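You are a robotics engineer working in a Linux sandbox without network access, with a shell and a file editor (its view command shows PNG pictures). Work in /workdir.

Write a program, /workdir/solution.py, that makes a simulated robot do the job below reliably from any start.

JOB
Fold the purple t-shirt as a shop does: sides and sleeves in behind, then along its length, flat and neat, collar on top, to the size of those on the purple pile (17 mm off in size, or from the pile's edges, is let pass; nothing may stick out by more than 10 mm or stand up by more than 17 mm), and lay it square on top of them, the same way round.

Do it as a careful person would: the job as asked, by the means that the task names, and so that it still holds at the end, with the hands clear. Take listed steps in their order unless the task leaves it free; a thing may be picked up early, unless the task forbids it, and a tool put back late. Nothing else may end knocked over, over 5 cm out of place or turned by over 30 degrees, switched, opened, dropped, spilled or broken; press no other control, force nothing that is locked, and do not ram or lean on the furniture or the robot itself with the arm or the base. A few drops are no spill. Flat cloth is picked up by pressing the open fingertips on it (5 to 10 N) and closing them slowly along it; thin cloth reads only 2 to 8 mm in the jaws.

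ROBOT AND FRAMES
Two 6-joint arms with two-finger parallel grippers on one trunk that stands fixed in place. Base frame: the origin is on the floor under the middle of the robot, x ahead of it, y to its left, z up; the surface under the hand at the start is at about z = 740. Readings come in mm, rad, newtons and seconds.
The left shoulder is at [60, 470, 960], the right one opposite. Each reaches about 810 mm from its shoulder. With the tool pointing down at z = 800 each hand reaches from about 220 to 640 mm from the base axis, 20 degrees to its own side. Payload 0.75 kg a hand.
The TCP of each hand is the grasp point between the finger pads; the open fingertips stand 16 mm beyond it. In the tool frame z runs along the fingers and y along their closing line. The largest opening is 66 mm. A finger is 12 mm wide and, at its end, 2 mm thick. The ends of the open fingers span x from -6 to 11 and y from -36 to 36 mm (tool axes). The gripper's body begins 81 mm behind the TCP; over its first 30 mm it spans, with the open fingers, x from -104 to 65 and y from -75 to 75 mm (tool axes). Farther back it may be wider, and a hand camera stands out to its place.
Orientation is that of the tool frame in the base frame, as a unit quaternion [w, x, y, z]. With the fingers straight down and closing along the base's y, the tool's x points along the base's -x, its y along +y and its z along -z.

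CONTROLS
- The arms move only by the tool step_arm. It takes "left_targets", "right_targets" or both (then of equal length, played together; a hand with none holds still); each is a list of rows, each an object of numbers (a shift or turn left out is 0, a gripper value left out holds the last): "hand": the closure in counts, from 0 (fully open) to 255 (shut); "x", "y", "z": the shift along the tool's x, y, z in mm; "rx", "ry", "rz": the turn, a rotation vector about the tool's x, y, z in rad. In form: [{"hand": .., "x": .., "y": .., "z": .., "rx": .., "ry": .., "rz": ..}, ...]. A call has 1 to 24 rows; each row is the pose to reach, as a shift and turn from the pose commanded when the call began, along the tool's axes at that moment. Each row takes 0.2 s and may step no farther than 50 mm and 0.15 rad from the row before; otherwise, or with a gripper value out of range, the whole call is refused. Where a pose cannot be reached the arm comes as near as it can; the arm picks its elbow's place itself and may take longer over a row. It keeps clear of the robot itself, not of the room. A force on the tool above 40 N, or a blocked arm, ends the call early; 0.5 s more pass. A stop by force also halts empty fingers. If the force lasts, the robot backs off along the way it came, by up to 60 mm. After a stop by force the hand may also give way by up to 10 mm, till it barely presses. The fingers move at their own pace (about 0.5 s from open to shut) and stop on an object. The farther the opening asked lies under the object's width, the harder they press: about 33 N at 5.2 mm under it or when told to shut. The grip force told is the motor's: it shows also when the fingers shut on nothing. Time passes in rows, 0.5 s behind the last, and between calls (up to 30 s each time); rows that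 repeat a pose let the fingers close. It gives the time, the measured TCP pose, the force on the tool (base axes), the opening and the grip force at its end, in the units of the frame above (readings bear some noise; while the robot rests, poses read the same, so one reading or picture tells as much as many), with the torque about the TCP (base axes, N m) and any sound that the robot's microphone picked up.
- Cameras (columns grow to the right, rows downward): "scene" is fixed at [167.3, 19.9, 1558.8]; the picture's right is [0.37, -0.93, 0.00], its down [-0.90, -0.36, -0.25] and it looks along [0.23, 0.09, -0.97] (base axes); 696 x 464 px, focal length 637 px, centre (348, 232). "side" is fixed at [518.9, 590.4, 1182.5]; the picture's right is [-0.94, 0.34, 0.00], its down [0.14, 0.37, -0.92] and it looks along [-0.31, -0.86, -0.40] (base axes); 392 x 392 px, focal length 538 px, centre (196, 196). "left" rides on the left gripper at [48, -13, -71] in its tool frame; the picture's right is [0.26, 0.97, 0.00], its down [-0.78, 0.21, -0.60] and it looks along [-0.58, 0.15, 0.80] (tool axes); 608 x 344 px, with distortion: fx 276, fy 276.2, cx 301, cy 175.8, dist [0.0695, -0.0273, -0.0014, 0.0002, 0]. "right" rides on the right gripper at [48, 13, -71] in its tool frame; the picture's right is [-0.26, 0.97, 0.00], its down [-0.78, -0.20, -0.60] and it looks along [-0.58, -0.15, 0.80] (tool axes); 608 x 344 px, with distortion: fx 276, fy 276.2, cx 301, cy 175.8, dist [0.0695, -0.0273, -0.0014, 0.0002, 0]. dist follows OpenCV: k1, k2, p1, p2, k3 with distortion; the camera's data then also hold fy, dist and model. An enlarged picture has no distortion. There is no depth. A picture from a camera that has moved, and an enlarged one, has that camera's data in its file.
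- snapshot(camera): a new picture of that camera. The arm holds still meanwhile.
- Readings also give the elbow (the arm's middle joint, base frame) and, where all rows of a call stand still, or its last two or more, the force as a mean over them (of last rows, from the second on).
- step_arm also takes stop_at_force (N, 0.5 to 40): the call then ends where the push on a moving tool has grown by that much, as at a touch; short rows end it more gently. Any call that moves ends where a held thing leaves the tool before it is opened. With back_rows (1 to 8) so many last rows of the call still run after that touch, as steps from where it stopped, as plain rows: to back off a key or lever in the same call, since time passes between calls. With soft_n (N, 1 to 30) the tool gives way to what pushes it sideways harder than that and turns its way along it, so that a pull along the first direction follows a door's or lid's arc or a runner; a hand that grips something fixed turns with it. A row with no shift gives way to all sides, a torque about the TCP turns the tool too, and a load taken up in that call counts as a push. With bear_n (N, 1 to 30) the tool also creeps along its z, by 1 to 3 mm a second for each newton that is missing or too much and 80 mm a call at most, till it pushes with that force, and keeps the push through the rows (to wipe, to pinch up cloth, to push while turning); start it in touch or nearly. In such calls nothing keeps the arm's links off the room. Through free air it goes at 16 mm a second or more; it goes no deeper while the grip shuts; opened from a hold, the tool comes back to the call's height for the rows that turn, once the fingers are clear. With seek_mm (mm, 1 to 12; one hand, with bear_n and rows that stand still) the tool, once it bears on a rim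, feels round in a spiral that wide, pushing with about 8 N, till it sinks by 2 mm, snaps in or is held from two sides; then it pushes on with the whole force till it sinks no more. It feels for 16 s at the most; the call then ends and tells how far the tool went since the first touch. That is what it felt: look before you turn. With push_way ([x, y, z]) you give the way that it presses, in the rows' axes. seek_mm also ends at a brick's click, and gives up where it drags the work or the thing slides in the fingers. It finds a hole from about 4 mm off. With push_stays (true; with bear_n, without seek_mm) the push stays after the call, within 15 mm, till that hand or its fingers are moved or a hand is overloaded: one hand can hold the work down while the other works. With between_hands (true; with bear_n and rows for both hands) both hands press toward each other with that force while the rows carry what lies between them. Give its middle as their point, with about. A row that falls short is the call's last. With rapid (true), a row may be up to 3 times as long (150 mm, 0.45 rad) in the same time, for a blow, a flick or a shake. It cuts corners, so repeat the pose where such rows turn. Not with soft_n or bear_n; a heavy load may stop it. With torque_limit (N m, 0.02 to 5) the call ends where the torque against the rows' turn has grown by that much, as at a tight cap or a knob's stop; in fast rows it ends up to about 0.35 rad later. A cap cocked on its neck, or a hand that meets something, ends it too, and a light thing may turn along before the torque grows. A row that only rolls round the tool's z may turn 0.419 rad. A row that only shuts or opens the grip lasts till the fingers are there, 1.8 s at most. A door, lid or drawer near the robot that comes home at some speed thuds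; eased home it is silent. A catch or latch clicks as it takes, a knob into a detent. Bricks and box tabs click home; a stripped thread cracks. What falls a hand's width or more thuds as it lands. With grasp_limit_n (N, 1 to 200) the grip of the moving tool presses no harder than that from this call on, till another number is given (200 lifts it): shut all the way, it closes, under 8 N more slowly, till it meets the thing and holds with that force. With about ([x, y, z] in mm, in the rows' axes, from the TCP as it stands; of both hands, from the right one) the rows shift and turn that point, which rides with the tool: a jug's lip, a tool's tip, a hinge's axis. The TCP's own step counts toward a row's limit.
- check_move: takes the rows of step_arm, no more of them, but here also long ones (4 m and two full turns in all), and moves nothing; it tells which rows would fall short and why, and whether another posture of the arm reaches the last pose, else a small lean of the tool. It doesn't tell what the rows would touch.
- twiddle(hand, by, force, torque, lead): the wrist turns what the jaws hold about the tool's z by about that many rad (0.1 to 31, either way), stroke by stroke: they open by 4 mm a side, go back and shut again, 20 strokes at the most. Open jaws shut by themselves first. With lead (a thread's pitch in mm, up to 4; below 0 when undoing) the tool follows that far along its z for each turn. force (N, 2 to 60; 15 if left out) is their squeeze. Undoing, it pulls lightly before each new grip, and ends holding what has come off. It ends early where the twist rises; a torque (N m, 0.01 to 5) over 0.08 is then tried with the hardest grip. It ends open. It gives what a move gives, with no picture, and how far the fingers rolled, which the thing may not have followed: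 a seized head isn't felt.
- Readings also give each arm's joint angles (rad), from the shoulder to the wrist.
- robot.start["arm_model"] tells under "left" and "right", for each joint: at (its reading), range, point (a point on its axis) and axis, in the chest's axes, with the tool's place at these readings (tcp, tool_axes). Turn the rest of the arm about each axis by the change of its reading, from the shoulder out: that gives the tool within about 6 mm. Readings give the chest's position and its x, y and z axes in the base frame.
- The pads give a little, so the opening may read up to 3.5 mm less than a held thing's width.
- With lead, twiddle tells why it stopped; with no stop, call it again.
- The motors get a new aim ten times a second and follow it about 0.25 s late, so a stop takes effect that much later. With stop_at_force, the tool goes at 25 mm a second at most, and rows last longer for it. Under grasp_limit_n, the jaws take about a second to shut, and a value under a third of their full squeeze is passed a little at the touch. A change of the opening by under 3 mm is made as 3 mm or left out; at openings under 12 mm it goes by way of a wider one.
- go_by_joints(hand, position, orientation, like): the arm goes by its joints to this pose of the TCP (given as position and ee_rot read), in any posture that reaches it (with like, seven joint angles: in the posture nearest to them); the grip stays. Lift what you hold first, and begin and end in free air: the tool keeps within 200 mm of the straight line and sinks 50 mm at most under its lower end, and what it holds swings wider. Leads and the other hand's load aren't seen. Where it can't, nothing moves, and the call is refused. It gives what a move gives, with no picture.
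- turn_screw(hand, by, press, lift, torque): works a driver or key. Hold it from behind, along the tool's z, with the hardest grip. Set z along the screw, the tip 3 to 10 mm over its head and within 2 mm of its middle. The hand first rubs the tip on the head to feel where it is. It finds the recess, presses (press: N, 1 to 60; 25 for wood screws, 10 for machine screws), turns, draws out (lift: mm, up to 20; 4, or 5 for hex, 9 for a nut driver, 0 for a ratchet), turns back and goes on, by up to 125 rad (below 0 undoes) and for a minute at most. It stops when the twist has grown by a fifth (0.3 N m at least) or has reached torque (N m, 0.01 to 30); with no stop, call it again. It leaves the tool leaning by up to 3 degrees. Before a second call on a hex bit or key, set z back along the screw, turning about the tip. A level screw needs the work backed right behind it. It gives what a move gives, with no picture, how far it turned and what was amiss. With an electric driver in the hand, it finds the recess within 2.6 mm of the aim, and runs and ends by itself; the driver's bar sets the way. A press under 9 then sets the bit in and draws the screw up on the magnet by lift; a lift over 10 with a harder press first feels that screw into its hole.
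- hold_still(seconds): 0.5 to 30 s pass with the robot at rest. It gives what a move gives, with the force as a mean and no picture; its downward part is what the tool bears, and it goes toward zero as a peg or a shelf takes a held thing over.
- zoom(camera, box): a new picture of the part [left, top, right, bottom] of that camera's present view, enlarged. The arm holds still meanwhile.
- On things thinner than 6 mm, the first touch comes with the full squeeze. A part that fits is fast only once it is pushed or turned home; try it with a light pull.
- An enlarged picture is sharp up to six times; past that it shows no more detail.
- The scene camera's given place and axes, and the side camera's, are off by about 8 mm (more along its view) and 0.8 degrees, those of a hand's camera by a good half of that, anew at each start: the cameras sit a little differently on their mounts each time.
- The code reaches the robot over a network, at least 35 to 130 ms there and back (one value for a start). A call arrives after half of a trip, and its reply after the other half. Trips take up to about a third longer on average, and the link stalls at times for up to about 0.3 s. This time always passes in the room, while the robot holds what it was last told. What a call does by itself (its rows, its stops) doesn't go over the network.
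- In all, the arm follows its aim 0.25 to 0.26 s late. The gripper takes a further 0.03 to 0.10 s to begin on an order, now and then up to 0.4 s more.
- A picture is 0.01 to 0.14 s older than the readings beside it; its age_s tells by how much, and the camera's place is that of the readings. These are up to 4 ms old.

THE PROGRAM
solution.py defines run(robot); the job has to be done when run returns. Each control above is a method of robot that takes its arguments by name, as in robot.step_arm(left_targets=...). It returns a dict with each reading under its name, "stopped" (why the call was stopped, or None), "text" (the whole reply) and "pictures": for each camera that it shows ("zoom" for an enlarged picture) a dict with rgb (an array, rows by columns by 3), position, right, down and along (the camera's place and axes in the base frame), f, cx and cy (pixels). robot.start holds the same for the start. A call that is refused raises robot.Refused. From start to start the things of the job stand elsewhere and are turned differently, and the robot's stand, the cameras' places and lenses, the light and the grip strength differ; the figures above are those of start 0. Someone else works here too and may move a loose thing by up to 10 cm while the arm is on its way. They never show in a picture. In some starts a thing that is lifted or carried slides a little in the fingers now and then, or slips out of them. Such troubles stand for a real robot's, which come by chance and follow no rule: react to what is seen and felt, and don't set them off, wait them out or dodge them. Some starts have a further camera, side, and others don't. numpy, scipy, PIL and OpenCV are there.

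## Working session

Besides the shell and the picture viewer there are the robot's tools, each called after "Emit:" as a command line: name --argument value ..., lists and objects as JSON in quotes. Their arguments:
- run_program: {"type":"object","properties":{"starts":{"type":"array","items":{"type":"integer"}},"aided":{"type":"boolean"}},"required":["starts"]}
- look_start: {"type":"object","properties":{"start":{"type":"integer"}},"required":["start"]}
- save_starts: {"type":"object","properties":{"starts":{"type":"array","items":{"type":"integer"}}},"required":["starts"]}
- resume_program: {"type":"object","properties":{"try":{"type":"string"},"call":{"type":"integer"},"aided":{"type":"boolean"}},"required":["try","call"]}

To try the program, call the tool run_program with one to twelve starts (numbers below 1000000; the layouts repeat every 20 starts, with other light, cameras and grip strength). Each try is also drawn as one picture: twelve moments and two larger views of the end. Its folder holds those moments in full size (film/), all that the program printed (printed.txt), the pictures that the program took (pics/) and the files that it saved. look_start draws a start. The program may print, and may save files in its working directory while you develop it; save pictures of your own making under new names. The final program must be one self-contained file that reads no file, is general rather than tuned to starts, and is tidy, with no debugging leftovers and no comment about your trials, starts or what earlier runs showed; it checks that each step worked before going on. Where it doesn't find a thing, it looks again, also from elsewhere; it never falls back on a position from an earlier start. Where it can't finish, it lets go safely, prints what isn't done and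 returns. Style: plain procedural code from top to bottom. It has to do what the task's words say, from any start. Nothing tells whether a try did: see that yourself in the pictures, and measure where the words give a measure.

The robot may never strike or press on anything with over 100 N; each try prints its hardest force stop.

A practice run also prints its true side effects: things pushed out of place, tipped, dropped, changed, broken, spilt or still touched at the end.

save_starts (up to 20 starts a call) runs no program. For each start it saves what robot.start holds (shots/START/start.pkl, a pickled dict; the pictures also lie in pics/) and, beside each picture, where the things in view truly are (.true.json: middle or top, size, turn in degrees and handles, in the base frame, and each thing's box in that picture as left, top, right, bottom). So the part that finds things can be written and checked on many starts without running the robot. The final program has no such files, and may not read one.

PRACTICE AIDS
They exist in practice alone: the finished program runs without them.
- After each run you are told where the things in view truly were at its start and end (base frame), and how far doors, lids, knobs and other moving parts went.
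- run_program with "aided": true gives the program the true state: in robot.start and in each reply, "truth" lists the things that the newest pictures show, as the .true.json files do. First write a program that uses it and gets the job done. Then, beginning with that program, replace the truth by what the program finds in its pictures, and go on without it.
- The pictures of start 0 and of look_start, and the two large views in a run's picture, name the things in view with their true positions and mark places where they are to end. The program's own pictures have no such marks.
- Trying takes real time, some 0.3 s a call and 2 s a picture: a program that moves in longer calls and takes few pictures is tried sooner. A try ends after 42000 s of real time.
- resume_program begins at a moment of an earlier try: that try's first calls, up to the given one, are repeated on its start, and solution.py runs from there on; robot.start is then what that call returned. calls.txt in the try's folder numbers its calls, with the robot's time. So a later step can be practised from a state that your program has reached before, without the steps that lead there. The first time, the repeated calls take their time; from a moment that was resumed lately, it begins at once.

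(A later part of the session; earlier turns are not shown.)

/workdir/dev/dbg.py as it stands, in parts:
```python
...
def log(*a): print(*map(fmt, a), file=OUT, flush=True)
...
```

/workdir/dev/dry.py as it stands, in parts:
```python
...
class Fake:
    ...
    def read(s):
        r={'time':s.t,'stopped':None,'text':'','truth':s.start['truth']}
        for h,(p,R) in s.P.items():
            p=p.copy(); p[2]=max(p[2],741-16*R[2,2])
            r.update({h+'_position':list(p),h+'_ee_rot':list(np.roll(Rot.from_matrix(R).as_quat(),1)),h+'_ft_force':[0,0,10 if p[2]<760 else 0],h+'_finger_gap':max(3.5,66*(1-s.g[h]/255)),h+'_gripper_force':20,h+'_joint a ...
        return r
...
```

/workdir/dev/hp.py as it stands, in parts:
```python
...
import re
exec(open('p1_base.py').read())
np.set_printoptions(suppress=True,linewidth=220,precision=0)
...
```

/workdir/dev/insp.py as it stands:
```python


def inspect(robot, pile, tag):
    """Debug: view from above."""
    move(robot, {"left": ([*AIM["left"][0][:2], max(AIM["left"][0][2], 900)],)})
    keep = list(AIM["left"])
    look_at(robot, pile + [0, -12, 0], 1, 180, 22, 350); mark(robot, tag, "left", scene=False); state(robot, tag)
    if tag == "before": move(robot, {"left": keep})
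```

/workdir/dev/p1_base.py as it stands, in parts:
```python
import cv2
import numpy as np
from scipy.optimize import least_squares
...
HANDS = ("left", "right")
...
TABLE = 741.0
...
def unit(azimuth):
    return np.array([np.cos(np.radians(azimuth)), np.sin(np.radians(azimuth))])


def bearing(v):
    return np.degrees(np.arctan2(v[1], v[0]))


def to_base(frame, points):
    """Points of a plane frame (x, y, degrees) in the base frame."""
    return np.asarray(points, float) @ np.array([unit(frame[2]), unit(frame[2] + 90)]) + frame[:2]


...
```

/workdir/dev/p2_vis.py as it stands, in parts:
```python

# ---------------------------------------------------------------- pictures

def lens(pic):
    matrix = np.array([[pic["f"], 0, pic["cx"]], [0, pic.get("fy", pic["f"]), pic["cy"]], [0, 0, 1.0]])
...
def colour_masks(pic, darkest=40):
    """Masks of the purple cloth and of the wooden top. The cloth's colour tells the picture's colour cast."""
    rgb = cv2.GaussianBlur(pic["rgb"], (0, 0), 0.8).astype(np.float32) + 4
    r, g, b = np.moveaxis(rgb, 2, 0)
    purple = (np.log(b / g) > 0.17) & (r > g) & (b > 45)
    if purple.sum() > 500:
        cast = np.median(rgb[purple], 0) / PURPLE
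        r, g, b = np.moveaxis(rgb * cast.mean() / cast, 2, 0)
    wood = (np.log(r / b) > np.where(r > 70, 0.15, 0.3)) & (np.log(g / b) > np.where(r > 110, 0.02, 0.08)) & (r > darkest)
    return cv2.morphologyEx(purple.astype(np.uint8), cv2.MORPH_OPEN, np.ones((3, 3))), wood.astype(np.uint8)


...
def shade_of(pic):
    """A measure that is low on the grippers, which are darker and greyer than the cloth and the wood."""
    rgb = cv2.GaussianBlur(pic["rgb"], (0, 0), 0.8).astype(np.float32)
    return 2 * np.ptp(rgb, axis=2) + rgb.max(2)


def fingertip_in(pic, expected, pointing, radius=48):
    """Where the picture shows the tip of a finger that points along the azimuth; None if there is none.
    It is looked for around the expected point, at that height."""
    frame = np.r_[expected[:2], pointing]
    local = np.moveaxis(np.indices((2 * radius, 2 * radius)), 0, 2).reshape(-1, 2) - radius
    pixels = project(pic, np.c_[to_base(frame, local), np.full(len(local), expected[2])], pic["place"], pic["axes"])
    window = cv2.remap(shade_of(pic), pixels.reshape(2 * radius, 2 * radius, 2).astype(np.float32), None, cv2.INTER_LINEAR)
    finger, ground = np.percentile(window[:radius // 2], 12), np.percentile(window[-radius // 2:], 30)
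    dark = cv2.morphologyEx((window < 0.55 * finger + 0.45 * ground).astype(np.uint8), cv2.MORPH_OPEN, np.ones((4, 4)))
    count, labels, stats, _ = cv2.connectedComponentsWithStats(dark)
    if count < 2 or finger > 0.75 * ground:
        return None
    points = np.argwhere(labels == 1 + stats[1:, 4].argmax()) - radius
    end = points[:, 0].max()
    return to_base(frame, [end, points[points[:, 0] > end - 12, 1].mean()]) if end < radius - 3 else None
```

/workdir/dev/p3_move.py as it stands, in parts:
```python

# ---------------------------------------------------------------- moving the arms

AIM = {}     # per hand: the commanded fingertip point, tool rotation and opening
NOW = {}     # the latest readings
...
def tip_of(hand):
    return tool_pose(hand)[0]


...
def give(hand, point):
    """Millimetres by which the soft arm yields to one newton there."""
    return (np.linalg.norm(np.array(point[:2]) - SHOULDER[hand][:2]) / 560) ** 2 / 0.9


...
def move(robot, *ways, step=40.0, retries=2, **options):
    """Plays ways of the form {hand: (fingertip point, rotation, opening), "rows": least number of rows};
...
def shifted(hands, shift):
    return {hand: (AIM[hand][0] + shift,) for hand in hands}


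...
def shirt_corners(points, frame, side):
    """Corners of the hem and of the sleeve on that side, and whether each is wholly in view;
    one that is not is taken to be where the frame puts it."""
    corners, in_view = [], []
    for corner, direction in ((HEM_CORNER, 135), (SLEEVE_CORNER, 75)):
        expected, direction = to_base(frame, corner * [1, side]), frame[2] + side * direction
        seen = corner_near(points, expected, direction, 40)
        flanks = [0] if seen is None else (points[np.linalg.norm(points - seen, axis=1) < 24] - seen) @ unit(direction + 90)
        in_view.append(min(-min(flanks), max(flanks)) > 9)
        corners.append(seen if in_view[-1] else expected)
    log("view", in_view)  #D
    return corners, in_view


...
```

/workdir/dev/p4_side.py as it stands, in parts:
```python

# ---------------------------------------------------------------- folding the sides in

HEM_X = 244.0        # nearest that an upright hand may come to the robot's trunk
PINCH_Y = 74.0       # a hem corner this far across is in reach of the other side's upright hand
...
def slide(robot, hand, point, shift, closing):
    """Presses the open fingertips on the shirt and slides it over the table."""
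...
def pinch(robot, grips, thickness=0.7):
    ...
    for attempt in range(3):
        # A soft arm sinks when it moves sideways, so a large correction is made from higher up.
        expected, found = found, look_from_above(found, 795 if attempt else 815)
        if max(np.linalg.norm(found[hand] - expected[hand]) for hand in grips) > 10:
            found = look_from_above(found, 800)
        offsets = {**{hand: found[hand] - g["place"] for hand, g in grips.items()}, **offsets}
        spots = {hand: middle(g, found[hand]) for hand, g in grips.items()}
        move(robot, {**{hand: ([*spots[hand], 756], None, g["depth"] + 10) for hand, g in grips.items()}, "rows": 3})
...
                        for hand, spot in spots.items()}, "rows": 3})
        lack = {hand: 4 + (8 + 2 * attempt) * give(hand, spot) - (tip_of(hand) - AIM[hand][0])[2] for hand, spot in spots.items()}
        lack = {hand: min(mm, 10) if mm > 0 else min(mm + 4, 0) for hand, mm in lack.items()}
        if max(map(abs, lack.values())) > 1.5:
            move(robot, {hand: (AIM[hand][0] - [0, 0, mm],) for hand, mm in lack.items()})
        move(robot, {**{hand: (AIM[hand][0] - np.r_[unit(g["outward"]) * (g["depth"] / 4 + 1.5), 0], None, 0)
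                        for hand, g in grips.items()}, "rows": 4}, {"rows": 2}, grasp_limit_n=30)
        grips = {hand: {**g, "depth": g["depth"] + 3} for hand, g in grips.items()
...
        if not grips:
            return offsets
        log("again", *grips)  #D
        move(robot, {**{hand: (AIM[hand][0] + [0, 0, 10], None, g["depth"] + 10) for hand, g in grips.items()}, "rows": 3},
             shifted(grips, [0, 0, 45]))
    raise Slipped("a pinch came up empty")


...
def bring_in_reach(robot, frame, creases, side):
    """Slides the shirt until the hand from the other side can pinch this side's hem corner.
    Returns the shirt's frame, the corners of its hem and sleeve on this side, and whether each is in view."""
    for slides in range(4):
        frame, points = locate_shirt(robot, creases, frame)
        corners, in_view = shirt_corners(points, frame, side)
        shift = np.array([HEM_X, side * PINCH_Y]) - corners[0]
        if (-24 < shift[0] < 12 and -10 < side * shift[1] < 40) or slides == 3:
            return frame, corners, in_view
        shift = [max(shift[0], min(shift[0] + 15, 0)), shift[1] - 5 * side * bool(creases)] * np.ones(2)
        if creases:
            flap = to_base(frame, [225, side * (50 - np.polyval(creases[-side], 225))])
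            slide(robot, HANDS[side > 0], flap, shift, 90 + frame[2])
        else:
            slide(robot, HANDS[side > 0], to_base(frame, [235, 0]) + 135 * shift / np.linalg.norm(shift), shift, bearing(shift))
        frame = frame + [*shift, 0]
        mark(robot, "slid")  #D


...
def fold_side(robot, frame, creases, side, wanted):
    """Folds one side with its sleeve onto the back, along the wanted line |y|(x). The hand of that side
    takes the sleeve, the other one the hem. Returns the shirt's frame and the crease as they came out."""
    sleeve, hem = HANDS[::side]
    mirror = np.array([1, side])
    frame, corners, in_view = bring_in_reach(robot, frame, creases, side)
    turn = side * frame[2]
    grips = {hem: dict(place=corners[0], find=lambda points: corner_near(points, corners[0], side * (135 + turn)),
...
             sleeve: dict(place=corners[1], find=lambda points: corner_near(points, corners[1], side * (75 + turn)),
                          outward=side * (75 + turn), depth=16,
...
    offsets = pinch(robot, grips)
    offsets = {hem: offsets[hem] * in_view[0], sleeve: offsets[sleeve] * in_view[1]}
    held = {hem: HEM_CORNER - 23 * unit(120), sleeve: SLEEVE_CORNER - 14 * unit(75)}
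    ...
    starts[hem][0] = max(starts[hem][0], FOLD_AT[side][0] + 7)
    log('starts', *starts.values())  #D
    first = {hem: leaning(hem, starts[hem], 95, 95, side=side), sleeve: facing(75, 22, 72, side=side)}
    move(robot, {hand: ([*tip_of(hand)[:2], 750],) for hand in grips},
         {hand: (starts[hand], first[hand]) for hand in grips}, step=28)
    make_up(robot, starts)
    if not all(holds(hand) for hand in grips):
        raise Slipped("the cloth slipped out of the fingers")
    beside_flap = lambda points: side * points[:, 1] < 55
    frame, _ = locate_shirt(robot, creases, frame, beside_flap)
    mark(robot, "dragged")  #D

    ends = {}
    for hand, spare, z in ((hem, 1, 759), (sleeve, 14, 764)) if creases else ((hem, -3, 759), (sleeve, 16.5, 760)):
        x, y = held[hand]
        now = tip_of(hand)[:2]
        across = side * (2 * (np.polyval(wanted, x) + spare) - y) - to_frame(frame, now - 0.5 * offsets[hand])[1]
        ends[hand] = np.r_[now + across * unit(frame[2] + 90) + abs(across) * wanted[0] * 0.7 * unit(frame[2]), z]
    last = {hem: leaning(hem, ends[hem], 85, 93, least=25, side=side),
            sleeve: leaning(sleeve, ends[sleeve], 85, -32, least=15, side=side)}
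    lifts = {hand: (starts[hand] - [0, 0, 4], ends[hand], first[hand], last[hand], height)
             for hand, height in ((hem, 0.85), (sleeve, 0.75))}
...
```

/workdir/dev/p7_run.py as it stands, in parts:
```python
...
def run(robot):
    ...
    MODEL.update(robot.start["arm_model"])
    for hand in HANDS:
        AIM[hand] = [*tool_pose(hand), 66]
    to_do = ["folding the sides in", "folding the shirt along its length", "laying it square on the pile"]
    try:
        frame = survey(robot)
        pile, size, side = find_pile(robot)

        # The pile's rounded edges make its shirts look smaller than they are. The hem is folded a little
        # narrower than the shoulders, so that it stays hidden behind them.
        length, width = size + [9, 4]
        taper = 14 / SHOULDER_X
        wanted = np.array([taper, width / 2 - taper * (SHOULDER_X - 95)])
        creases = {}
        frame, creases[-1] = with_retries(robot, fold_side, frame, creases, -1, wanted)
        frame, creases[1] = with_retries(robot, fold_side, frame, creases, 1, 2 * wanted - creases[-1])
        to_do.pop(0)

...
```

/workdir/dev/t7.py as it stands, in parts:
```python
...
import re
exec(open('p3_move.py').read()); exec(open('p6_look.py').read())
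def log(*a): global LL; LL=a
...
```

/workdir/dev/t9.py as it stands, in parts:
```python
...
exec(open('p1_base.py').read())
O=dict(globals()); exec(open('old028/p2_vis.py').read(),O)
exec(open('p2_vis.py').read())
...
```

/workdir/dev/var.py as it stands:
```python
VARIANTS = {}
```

```bash
cd /workdir/dev; python3 - <<'E'
def sub(f,*pairs):
    s=open(f).read()
    for a,b in pairs:
        assert s.count(a)==1,(f,a,s.count(a))
        s=s.replace(a,b)
    open(f,'w').write(s)
sub('p1_base.py',('import cv2\n','''"""Folds the purple t-shirt as a shop does and lays it on the purple pile.

The shirt lies back up. Both hands fold its sides in and its hem to the collar; then one hand scoops it up
and turns it over onto the pile. Lengths are in mm and angles in degrees, in the base frame unless a frame is named.
"""
import cv2
'''))
sub('p2_vis.py',
('''    wood = (np.log(r / b) > np.where(r > 70, 0.15, 0.3)) & (np.log(g / b) > np.where(r > 110, 0.02, 0.08)) & (r > darkest)
''','''    wood = (np.log(r / b) > np.where(r > 70, 0.15, 0.3)) & (np.log(g / b) > np.where(r > 110, 0.02, 0.08))
    wood &= r > darkest
'''),
('''    window = cv2.remap(shade_of(pic), pixels.reshape(2 * radius, 2 * radius, 2).astype(np.float32), None, cv2.INTER_LINEAR)
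''','''    pixels = pixels.reshape(2 * radius, 2 * radius, 2).astype(np.float32)
    window = cv2.remap(shade_of(pic), pixels, None, cv2.INTER_LINEAR)
'''),
('''

# ---------------------------------------------------------------- pictures'''[1:],'''

# ---------------------------------------------------------------- pictures'''))
sub('p3_move.py',
('''

# ---------------------------------------------------------------- moving the arms'''[1:],'''

# ---------------------------------------------------------------- moving the arms'''),
('''        flanks = [0] if seen is None else (points[np.linalg.norm(points - seen, axis=1) < 24] - seen) @ unit(direction + 90)
        in_view.append(min(-min(flanks), max(flanks)) > 9)
''','''        around = np.zeros((1, 2)) if seen is None else points[np.linalg.norm(points - seen, axis=1) < 24] - seen
        flanks = around @ unit(direction + 90)
        in_view.append(min(-flanks.min(), flanks.max()) > 9)
'''))
sub('p4_side.py',
('''

# ---------------------------------------------------------------- folding the sides in'''[1:],'''

# ---------------------------------------------------------------- folding the sides in'''),
('''        move(robot, {**{hand: ([*(AIM[hand][0][:2] + spot - tip_of(hand)[:2]), TABLE + thickness - 11 * give(hand, spot)],)
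                        for hand, spot in spots.items()}, "rows": 3})
        lack = {hand: 4 + (8 + 2 * attempt) * give(hand, spot) - (tip_of(hand) - AIM[hand][0])[2] for hand, spot in spots.items()}
''','''        soft = {hand: give(hand, spot) for hand, spot in spots.items()}
        move(robot, {**{hand: ([*(AIM[hand][0][:2] + spot - tip_of(hand)[:2]), TABLE + thickness - 11 * soft[hand]],)
                        for hand, spot in spots.items()}, "rows": 3})

        # The fingertips press by as much as the arm stays above its aim.
        lack = {hand: 4 + (8 + 2 * attempt) * soft[hand] - (tip_of(hand) - AIM[hand][0])[2] for hand in grips}
'''),
('''        move(robot, {**{hand: (AIM[hand][0] + [0, 0, 10], None, g["depth"] + 10) for hand, g in grips.items()}, "rows": 3},
             shifted(grips, [0, 0, 45]))
''','''        opened = {hand: (AIM[hand][0] + [0, 0, 10], None, g["depth"] + 10) for hand, g in grips.items()}
        move(robot, {**opened, "rows": 3}, shifted(grips, [0, 0, 45]))
'''),
('''            slide(robot, HANDS[side > 0], to_base(frame, [235, 0]) + 135 * shift / np.linalg.norm(shift), shift, bearing(shift))
''','''            ahead = to_base(frame, [235, 0]) + 135 * unit(bearing(shift))
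            slide(robot, HANDS[side > 0], ahead, shift, bearing(shift))
'''),
('''        shift = [max(shift[0], min(shift[0] + 15, 0)), shift[1] - 5 * side * bool(creases)] * np.ones(2)
''','''        shift = np.array([max(shift[0], min(shift[0] + 15, 0)), shift[1] - 5 * side * bool(creases)])

        # Cloth buckles when it is pushed, so the fingers pull on the part that leads.
'''),
('''    beside_flap = lambda points: side * points[:, 1] < 55
''',''),
('''    takes the sleeve, the other one the hem. Returns the shirt's frame and the crease as they came out."""
''','''    takes the sleeve, the other one the hem. Returns the shirt's frame and the crease as they came out."""
    def beside_flap(points):
        return side * points[:, 1] < 55

'''),
('''    ends = {}
    for hand, spare''','''    # Each held point goes to its mirror image in the crease, with some spare for the cloth's slack.
    ends = {}
    for hand, spare'''))
sub('p7_run.py',('''        # The pile's rounded edges make its shirts look smaller than they are. The hem is folded a little
        # narrower than the shoulders, so that it stays hidden behind them.''','''        # The pile's rounded edges make its shirts look smaller than they are. The hem is folded a little narrower
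        # than the shoulders, and away from the side that will be gripped, so that it stays hidden behind them.'''))
E
./mk.sh final; awk 'length>120{print FILENAME": "FNR": "length}' ../solution.py; python3 - <<'E'
import ast,re,collections
src=open('/workdir/solution.py').read(); t=ast.parse(src)
loads=collections.Counter(n.id for n in ast.walk(t) if isinstance(n,ast.Name) and isinstance(n.ctx,ast.Load))
for n in t.body:
    names=[n.name] if hasattr(n,'name') else [x.id for x in ast.walk(n) if isinstance(x,ast.Name) and isinstance(x.ctx,ast.Store)] if isinstance(n,ast.Assign) else []
    for k in names:
        if not loads[k]: print('unused',k)
    if isinstance(n,ast.FunctionDef):
        st={x.id for x in ast.walk(n) if isinstance(x,ast.Name) and isinstance(x.ctx,ast.Store)}|{a.arg for a in n.args.args}
        ld={x.id for x in ast.walk(n) if isinstance(x,ast.Name) and isinstance(x.ctx,ast.Load)}
        if st-ld-{'_'}: print(n.name,'unused local',st-ld-{'_'})
import builtins
defined={n.name for n in ast.walk(t) if isinstance(n,(ast.FunctionDef,ast.ClassDef))}|{x.id for x in ast.walk(t) if isinstance(x,ast.Name) and isinstance(x.ctx,ast.Store)}|{a.arg for a in ast.walk(t) if isinstance(a,ast.arg)}|set(dir(builtins))|{'cv2','np','least_squares','cKDTree','Rot','trouble'}
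print('undefined',set(loads)-defined)
print(re.findall(r'\n\n\n\n+.*',src), re.findall(r'[^\n]\n\n(?:# ---|def |class ).*',src))
E
./mk.sh; CL=3 python3 dry2.py 0 17 2>&1 | grep -v Warn | cut -c1-200; ./mk.sh final; sed -n '585,760p' ../solution.py
```

```text
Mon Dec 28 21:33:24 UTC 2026
unused run
undefined set()
['\n\n\n\n# ---------------------------------------------------------------- pictures', '\n\n\n\n# ---------------------------------------------------------------- folding it along its length', '\n\n\n\n# ---------------------------------------------------------------- the job'] ['y\n\ndef unit(azimuth):', 's\n\ndef lens(pic):', 'g\n\ndef picture(robot, camera):', 'b\n\ndef run(robot):']
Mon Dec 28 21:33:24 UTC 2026
start 0
  call 37 run>with_retries>fold_side>withdraw left to [280. 310. 950.] err 0 jmargin 0.35 wrist 543 q6 0.22 clear 116
Not done: laying it square on the pile (the shirt does not lie neatly on the pile).
 time 187 calls 100
start 17
  call 37 run>with_retries>fold_side>withdraw left to [280. 310. 950.] err 0 jmargin 0.35 wrist 543 q6 0.22 clear 116
Not done: laying it square on the pile (the shirt does not lie neatly on the pile).
 time 187 calls 100
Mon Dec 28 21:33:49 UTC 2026
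FOLD_AT = {-1: (244.0, -33.0), 1: (250.0, 17.0)}   # where the middle of the hem lies while that side is folded


def slide(robot, hand, point, shift, closing):
    """Presses the open fingertips on the shirt and slides it over the table."""
    way = shift / np.linalg.norm(shift)
    far = max((point, point + shift), key=lambda p: np.linalg.norm(p - SHOULDER[hand][:2]))
    outward = bearing(far - SHOULDER[hand][:2])
    if np.linalg.norm(far - SHOULDER[hand][:2]) > 565:
        closing = outward + 90
    axes = leaning(hand, [*far, TABLE - 6], closing % 180, outward)
    move(robot, {hand: ([*point, 800], axes, 66)}, {hand: ([*point, 762],)},
         {hand: ([*point, TABLE + 3 - 8 * give(hand, point)],), "rows": 3})
    start = tip_of(hand)
    move(robot, shifted([hand], np.r_[shift + 18 * way, 0]), step=22)
    make_up(robot, {hand: start + np.r_[shift + 3 * way, 0]}, tolerance=7)
    move(robot, shifted([hand], np.r_[-12 * way, 30]), shifted([hand], np.r_[-20 * way, 90]))
    withdraw(robot, [hand])


def pinch(robot, grips, thickness=0.7):
    """Pinches up the cloth at its edge: one fingertip on the cloth, the other on the table beside it.
    A grip has the place on the edge, the closing azimuth (outward), a depth, and functions that find the place
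    among edge points and give the hand's rotation there. Returns how far from where it was expected each was found."""
    def middle(grip, place):
        return place + unit(grip["outward"]) * (5 - grip["depth"] / 2)

    def look_from_above(places, height):
        move(robot, *[{hand: ([*middle(g, places[hand]), z], g["axes"](places[hand]), 66) for hand, g in grips.items()}
                      for z in (height, 768)])
        found = {hand: g["find"](edge_points(picture(robot, hand))) for hand, g in grips.items()}
        if any(place is None for place in found.values()):
            raise Slipped("the shirt's edge was not where it seemed to be")
        return found

    offsets, found = {}, {hand: g["place"] for hand, g in grips.items()}
    for attempt in range(3):
        # A soft arm sinks when it moves sideways, so a large correction is made from higher up.
        expected, found = found, look_from_above(found, 795 if attempt else 815)
        if max(np.linalg.norm(found[hand] - expected[hand]) for hand in grips) > 10:
            found = look_from_above(found, 800)
        offsets = {**{hand: found[hand] - g["place"] for hand, g in grips.items()}, **offsets}
        spots = {hand: middle(g, found[hand]) for hand, g in grips.items()}
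        move(robot, {**{hand: ([*spots[hand], 756], None, g["depth"] + 10) for hand, g in grips.items()}, "rows": 3})
        soft = {hand: give(hand, spot) for hand, spot in spots.items()}
        move(robot, {**{hand: ([*(AIM[hand][0][:2] + spot - tip_of(hand)[:2]), TABLE + thickness - 11 * soft[hand]],)
                        for hand, spot in spots.items()}, "rows": 3})

        # The fingertips press by as much as the arm stays above its aim.
        lack = {hand: 4 + (8 + 2 * attempt) * soft[hand] - (tip_of(hand) - AIM[hand][0])[2] for hand in grips}
        lack = {hand: min(mm, 10) if mm > 0 else min(mm + 4, 0) for hand, mm in lack.items()}
        if max(map(abs, lack.values())) > 1.5:
            move(robot, {hand: (AIM[hand][0] - [0, 0, mm],) for hand, mm in lack.items()})
        move(robot, {**{hand: (AIM[hand][0] - np.r_[unit(g["outward"]) * (g["depth"] / 4 + 1.5), 0], None, 0)
                        for hand, g in grips.items()}, "rows": 4}, {"rows": 2}, grasp_limit_n=30)
        grips = {hand: {**g, "depth": g["depth"] + 3} for hand, g in grips.items()
                 if NOW[hand + "_finger_gap"] < (0.7 if attempt else thickness)}
        if not grips:
            return offsets
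        opened = {hand: (AIM[hand][0] + [0, 0, 10], None, g["depth"] + 10) for hand, g in grips.items()}
        move(robot, {**opened, "rows": 3}, shifted(grips, [0, 0, 45]))
    raise Slipped("a pinch came up empty")


def let_go(robot, hands, way):
    """Opens the jaws a little and takes them off the cloth, along the way and up."""
    near, far = {}, {}
    for hand in hands:
        tip, axes, _ = AIM[hand]
        near[hand] = (tip + np.r_[3 * way, 12], None, 24)
        clear = tip + np.r_[12 * way, 80]
        inward = (SHOULDER[hand] - clear) * [1, 1, 0]
        far[hand] = (clear + inward / np.linalg.norm(inward) * np.clip(stretch(hand, clear, axes) - 574, 0, 30),)
    move(robot, {**near, "rows": 2}, {**far, "rows": 3})


def bring_in_reach(robot, frame, creases, side):
    """Slides the shirt until the hand from the other side can pinch this side's hem corner.
    Returns the shirt's frame, the corners of its hem and sleeve on this side, and whether each is in view."""
    for slides in range(4):
        frame, points = locate_shirt(robot, creases, frame)
        corners, in_view = shirt_corners(points, frame, side)
        shift = np.array([HEM_X, side * PINCH_Y]) - corners[0]
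        if (-24 < shift[0] < 12 and -10 < side * shift[1] < 40) or slides == 3:
            return frame, corners, in_view
        shift = np.array([max(shift[0], min(shift[0] + 15, 0)), shift[1] - 5 * side * bool(creases)])

        # Cloth buckles when it is pushed, so the fingers pull on the part that leads.
        if creases:
            flap = to_base(frame, [225, side * (50 - np.polyval(creases[-side], 225))])
            slide(robot, HANDS[side > 0], flap, shift, 90 + frame[2])
        else:
            ahead = to_base(frame, [235, 0]) + 135 * unit(bearing(shift))
            slide(robot, HANDS[side > 0], ahead, shift, bearing(shift))
        frame = frame + [*shift, 0]


def flap_ways(lifts, shares):
    """Ways along arches; each lift has its two ends (fingertip points), the rotations there and a relative height."""
    ways = []
    for share in shares:
        done, way = (1 - np.cos(np.pi * share)) / 2, {}
        for hand, (start, end, first, last, height) in lifts.items():
            span = np.linalg.norm((end - start)[:2])
            rise = min(height * span / 2 * np.sin(np.pi * share), 8 + 1.3 * span * done)
            way[hand] = (start + done * (end - start) + [0, 0, rise], blend(first, last, done))
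        ways.append(way)
    return ways


def fold_side(robot, frame, creases, side, wanted):
    """Folds one side with its sleeve onto the back, along the wanted line |y|(x). The hand of that side
    takes the sleeve, the other one the hem. Returns the shirt's frame and the crease as they came out."""
    def beside_flap(points):
        return side * points[:, 1] < 55

    sleeve, hem = HANDS[::side]
    mirror = np.array([1, side])
    frame, corners, in_view = bring_in_reach(robot, frame, creases, side)
    turn = side * frame[2]
    grips = {hem: dict(place=corners[0], find=lambda points: corner_near(points, corners[0], side * (135 + turn)),
                       outward=side * (120 + turn), depth=25, axes=lambda _: facing(120 + turn, side=side)),
             sleeve: dict(place=corners[1], find=lambda points: corner_near(points, corners[1], side * (75 + turn)),
                          outward=side * (75 + turn), depth=16,
                          axes=lambda place: leaning(sleeve, [*place, 730], 75 + turn, turn - 15, side=side))}
    offsets = pinch(robot, grips)
    offsets = {hem: offsets[hem] * in_view[0], sleeve: offsets[sleeve] * in_view[1]}
    held = {hem: HEM_CORNER - 23 * unit(120), sleeve: SLEEVE_CORNER - 14 * unit(75)}

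    # Draw the shirt toward this side, from where both hands reach the whole way over.
    frame = np.array([FOLD_AT[side][0], FOLD_AT[side][1] - 7 * side, 1.1 * side])
    starts = {hand: np.r_[to_base(frame, held[hand] * mirror) + 0.7 * offsets[hand], 750] for hand in grips}
    starts[sleeve][0] += 6
    starts[hem][0] = max(starts[hem][0], FOLD_AT[side][0] + 7)
    first = {hem: leaning(hem, starts[hem], 95, 95, side=side), sleeve: facing(75, 22, 72, side=side)}
    move(robot, {hand: ([*tip_of(hand)[:2], 750],) for hand in grips},
         {hand: (starts[hand], first[hand]) for hand in grips}, step=28)
    make_up(robot, starts)
    if not all(holds(hand) for hand in grips):
        raise Slipped("the cloth slipped out of the fingers")
    frame, _ = locate_shirt(robot, creases, frame, beside_flap)

    # Each held point goes to its mirror image in the crease, with some spare for the cloth's slack.
    ends = {}
    for hand, spare, z in ((hem, 1, 759), (sleeve, 14, 764)) if creases else ((hem, -3, 759), (sleeve, 16.5, 760)):
        x, y = held[hand]
        now = tip_of(hand)[:2]
        across = side * (2 * (np.polyval(wanted, x) + spare) - y) - to_frame(frame, now - 0.5 * offsets[hand])[1]
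        ends[hand] = np.r_[now + across * unit(frame[2] + 90) + abs(across) * wanted[0] * 0.7 * unit(frame[2]), z]
    last = {hem: leaning(hem, ends[hem], 85, 93, least=25, side=side),
            sleeve: leaning(sleeve, ends[sleeve], 85, -32, least=15, side=side)}
    lifts = {hand: (starts[hand] - [0, 0, 4], ends[hand], first[hand], last[hand], height)
             for hand, height in ((hem, 0.85), (sleeve, 0.75))}
    ways = flap_ways(lifts, np.arange(13) / 12)
    move(robot, *ways[1:], step=30)
    if not all(holds(hand) for hand in grips):
        move(robot, *ways[-2::-1], step=30)
        raise Slipped("the cloth slipped out of the fingers")
    let_go(robot, grips, np.array([0, -side]))
    withdraw(robot)
    frame, points = locate_shirt(robot, creases, frame, beside_flap)
    crease = side_line(points, frame, side, (10, 420))
    if crease is None or abs(np.polyval(crease - wanted, 150)) > 25:
        raise Failed("a side did not stay folded")
    return frame, crease



# ---------------------------------------------------------------- folding it along its length

STRIP = 439.0        # from the hem to the collar's tips, once the sides are folded in
HEM_DEPTH = 38.0     # how far the inner finger stands on the cloth when the hem is pinched
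HEM_HELD = 29.0      # how far from the hem's edge the jaws then hold it
DRAWN_TO = 150.0     # the hem is drawn this near, over the robot's trunk, to bring the collar in reach
```

```bash
cd /workdir && cat dev/mk.sh && ls runs | tail -5
```

```text
#!/bin/bash
cd /workdir/dev
if [ "$1" = final ]; then cat p[1-7]_*.py | grep -v '#D$' > ../solution.py
else cat p[1-7]_*.py insp.py keys.py var.py dbg.py > ../solution.py; fi
python3 -m py_compile ../solution.py; date
048_start230
048_start232
048_start234
048_start236
048_start238
```

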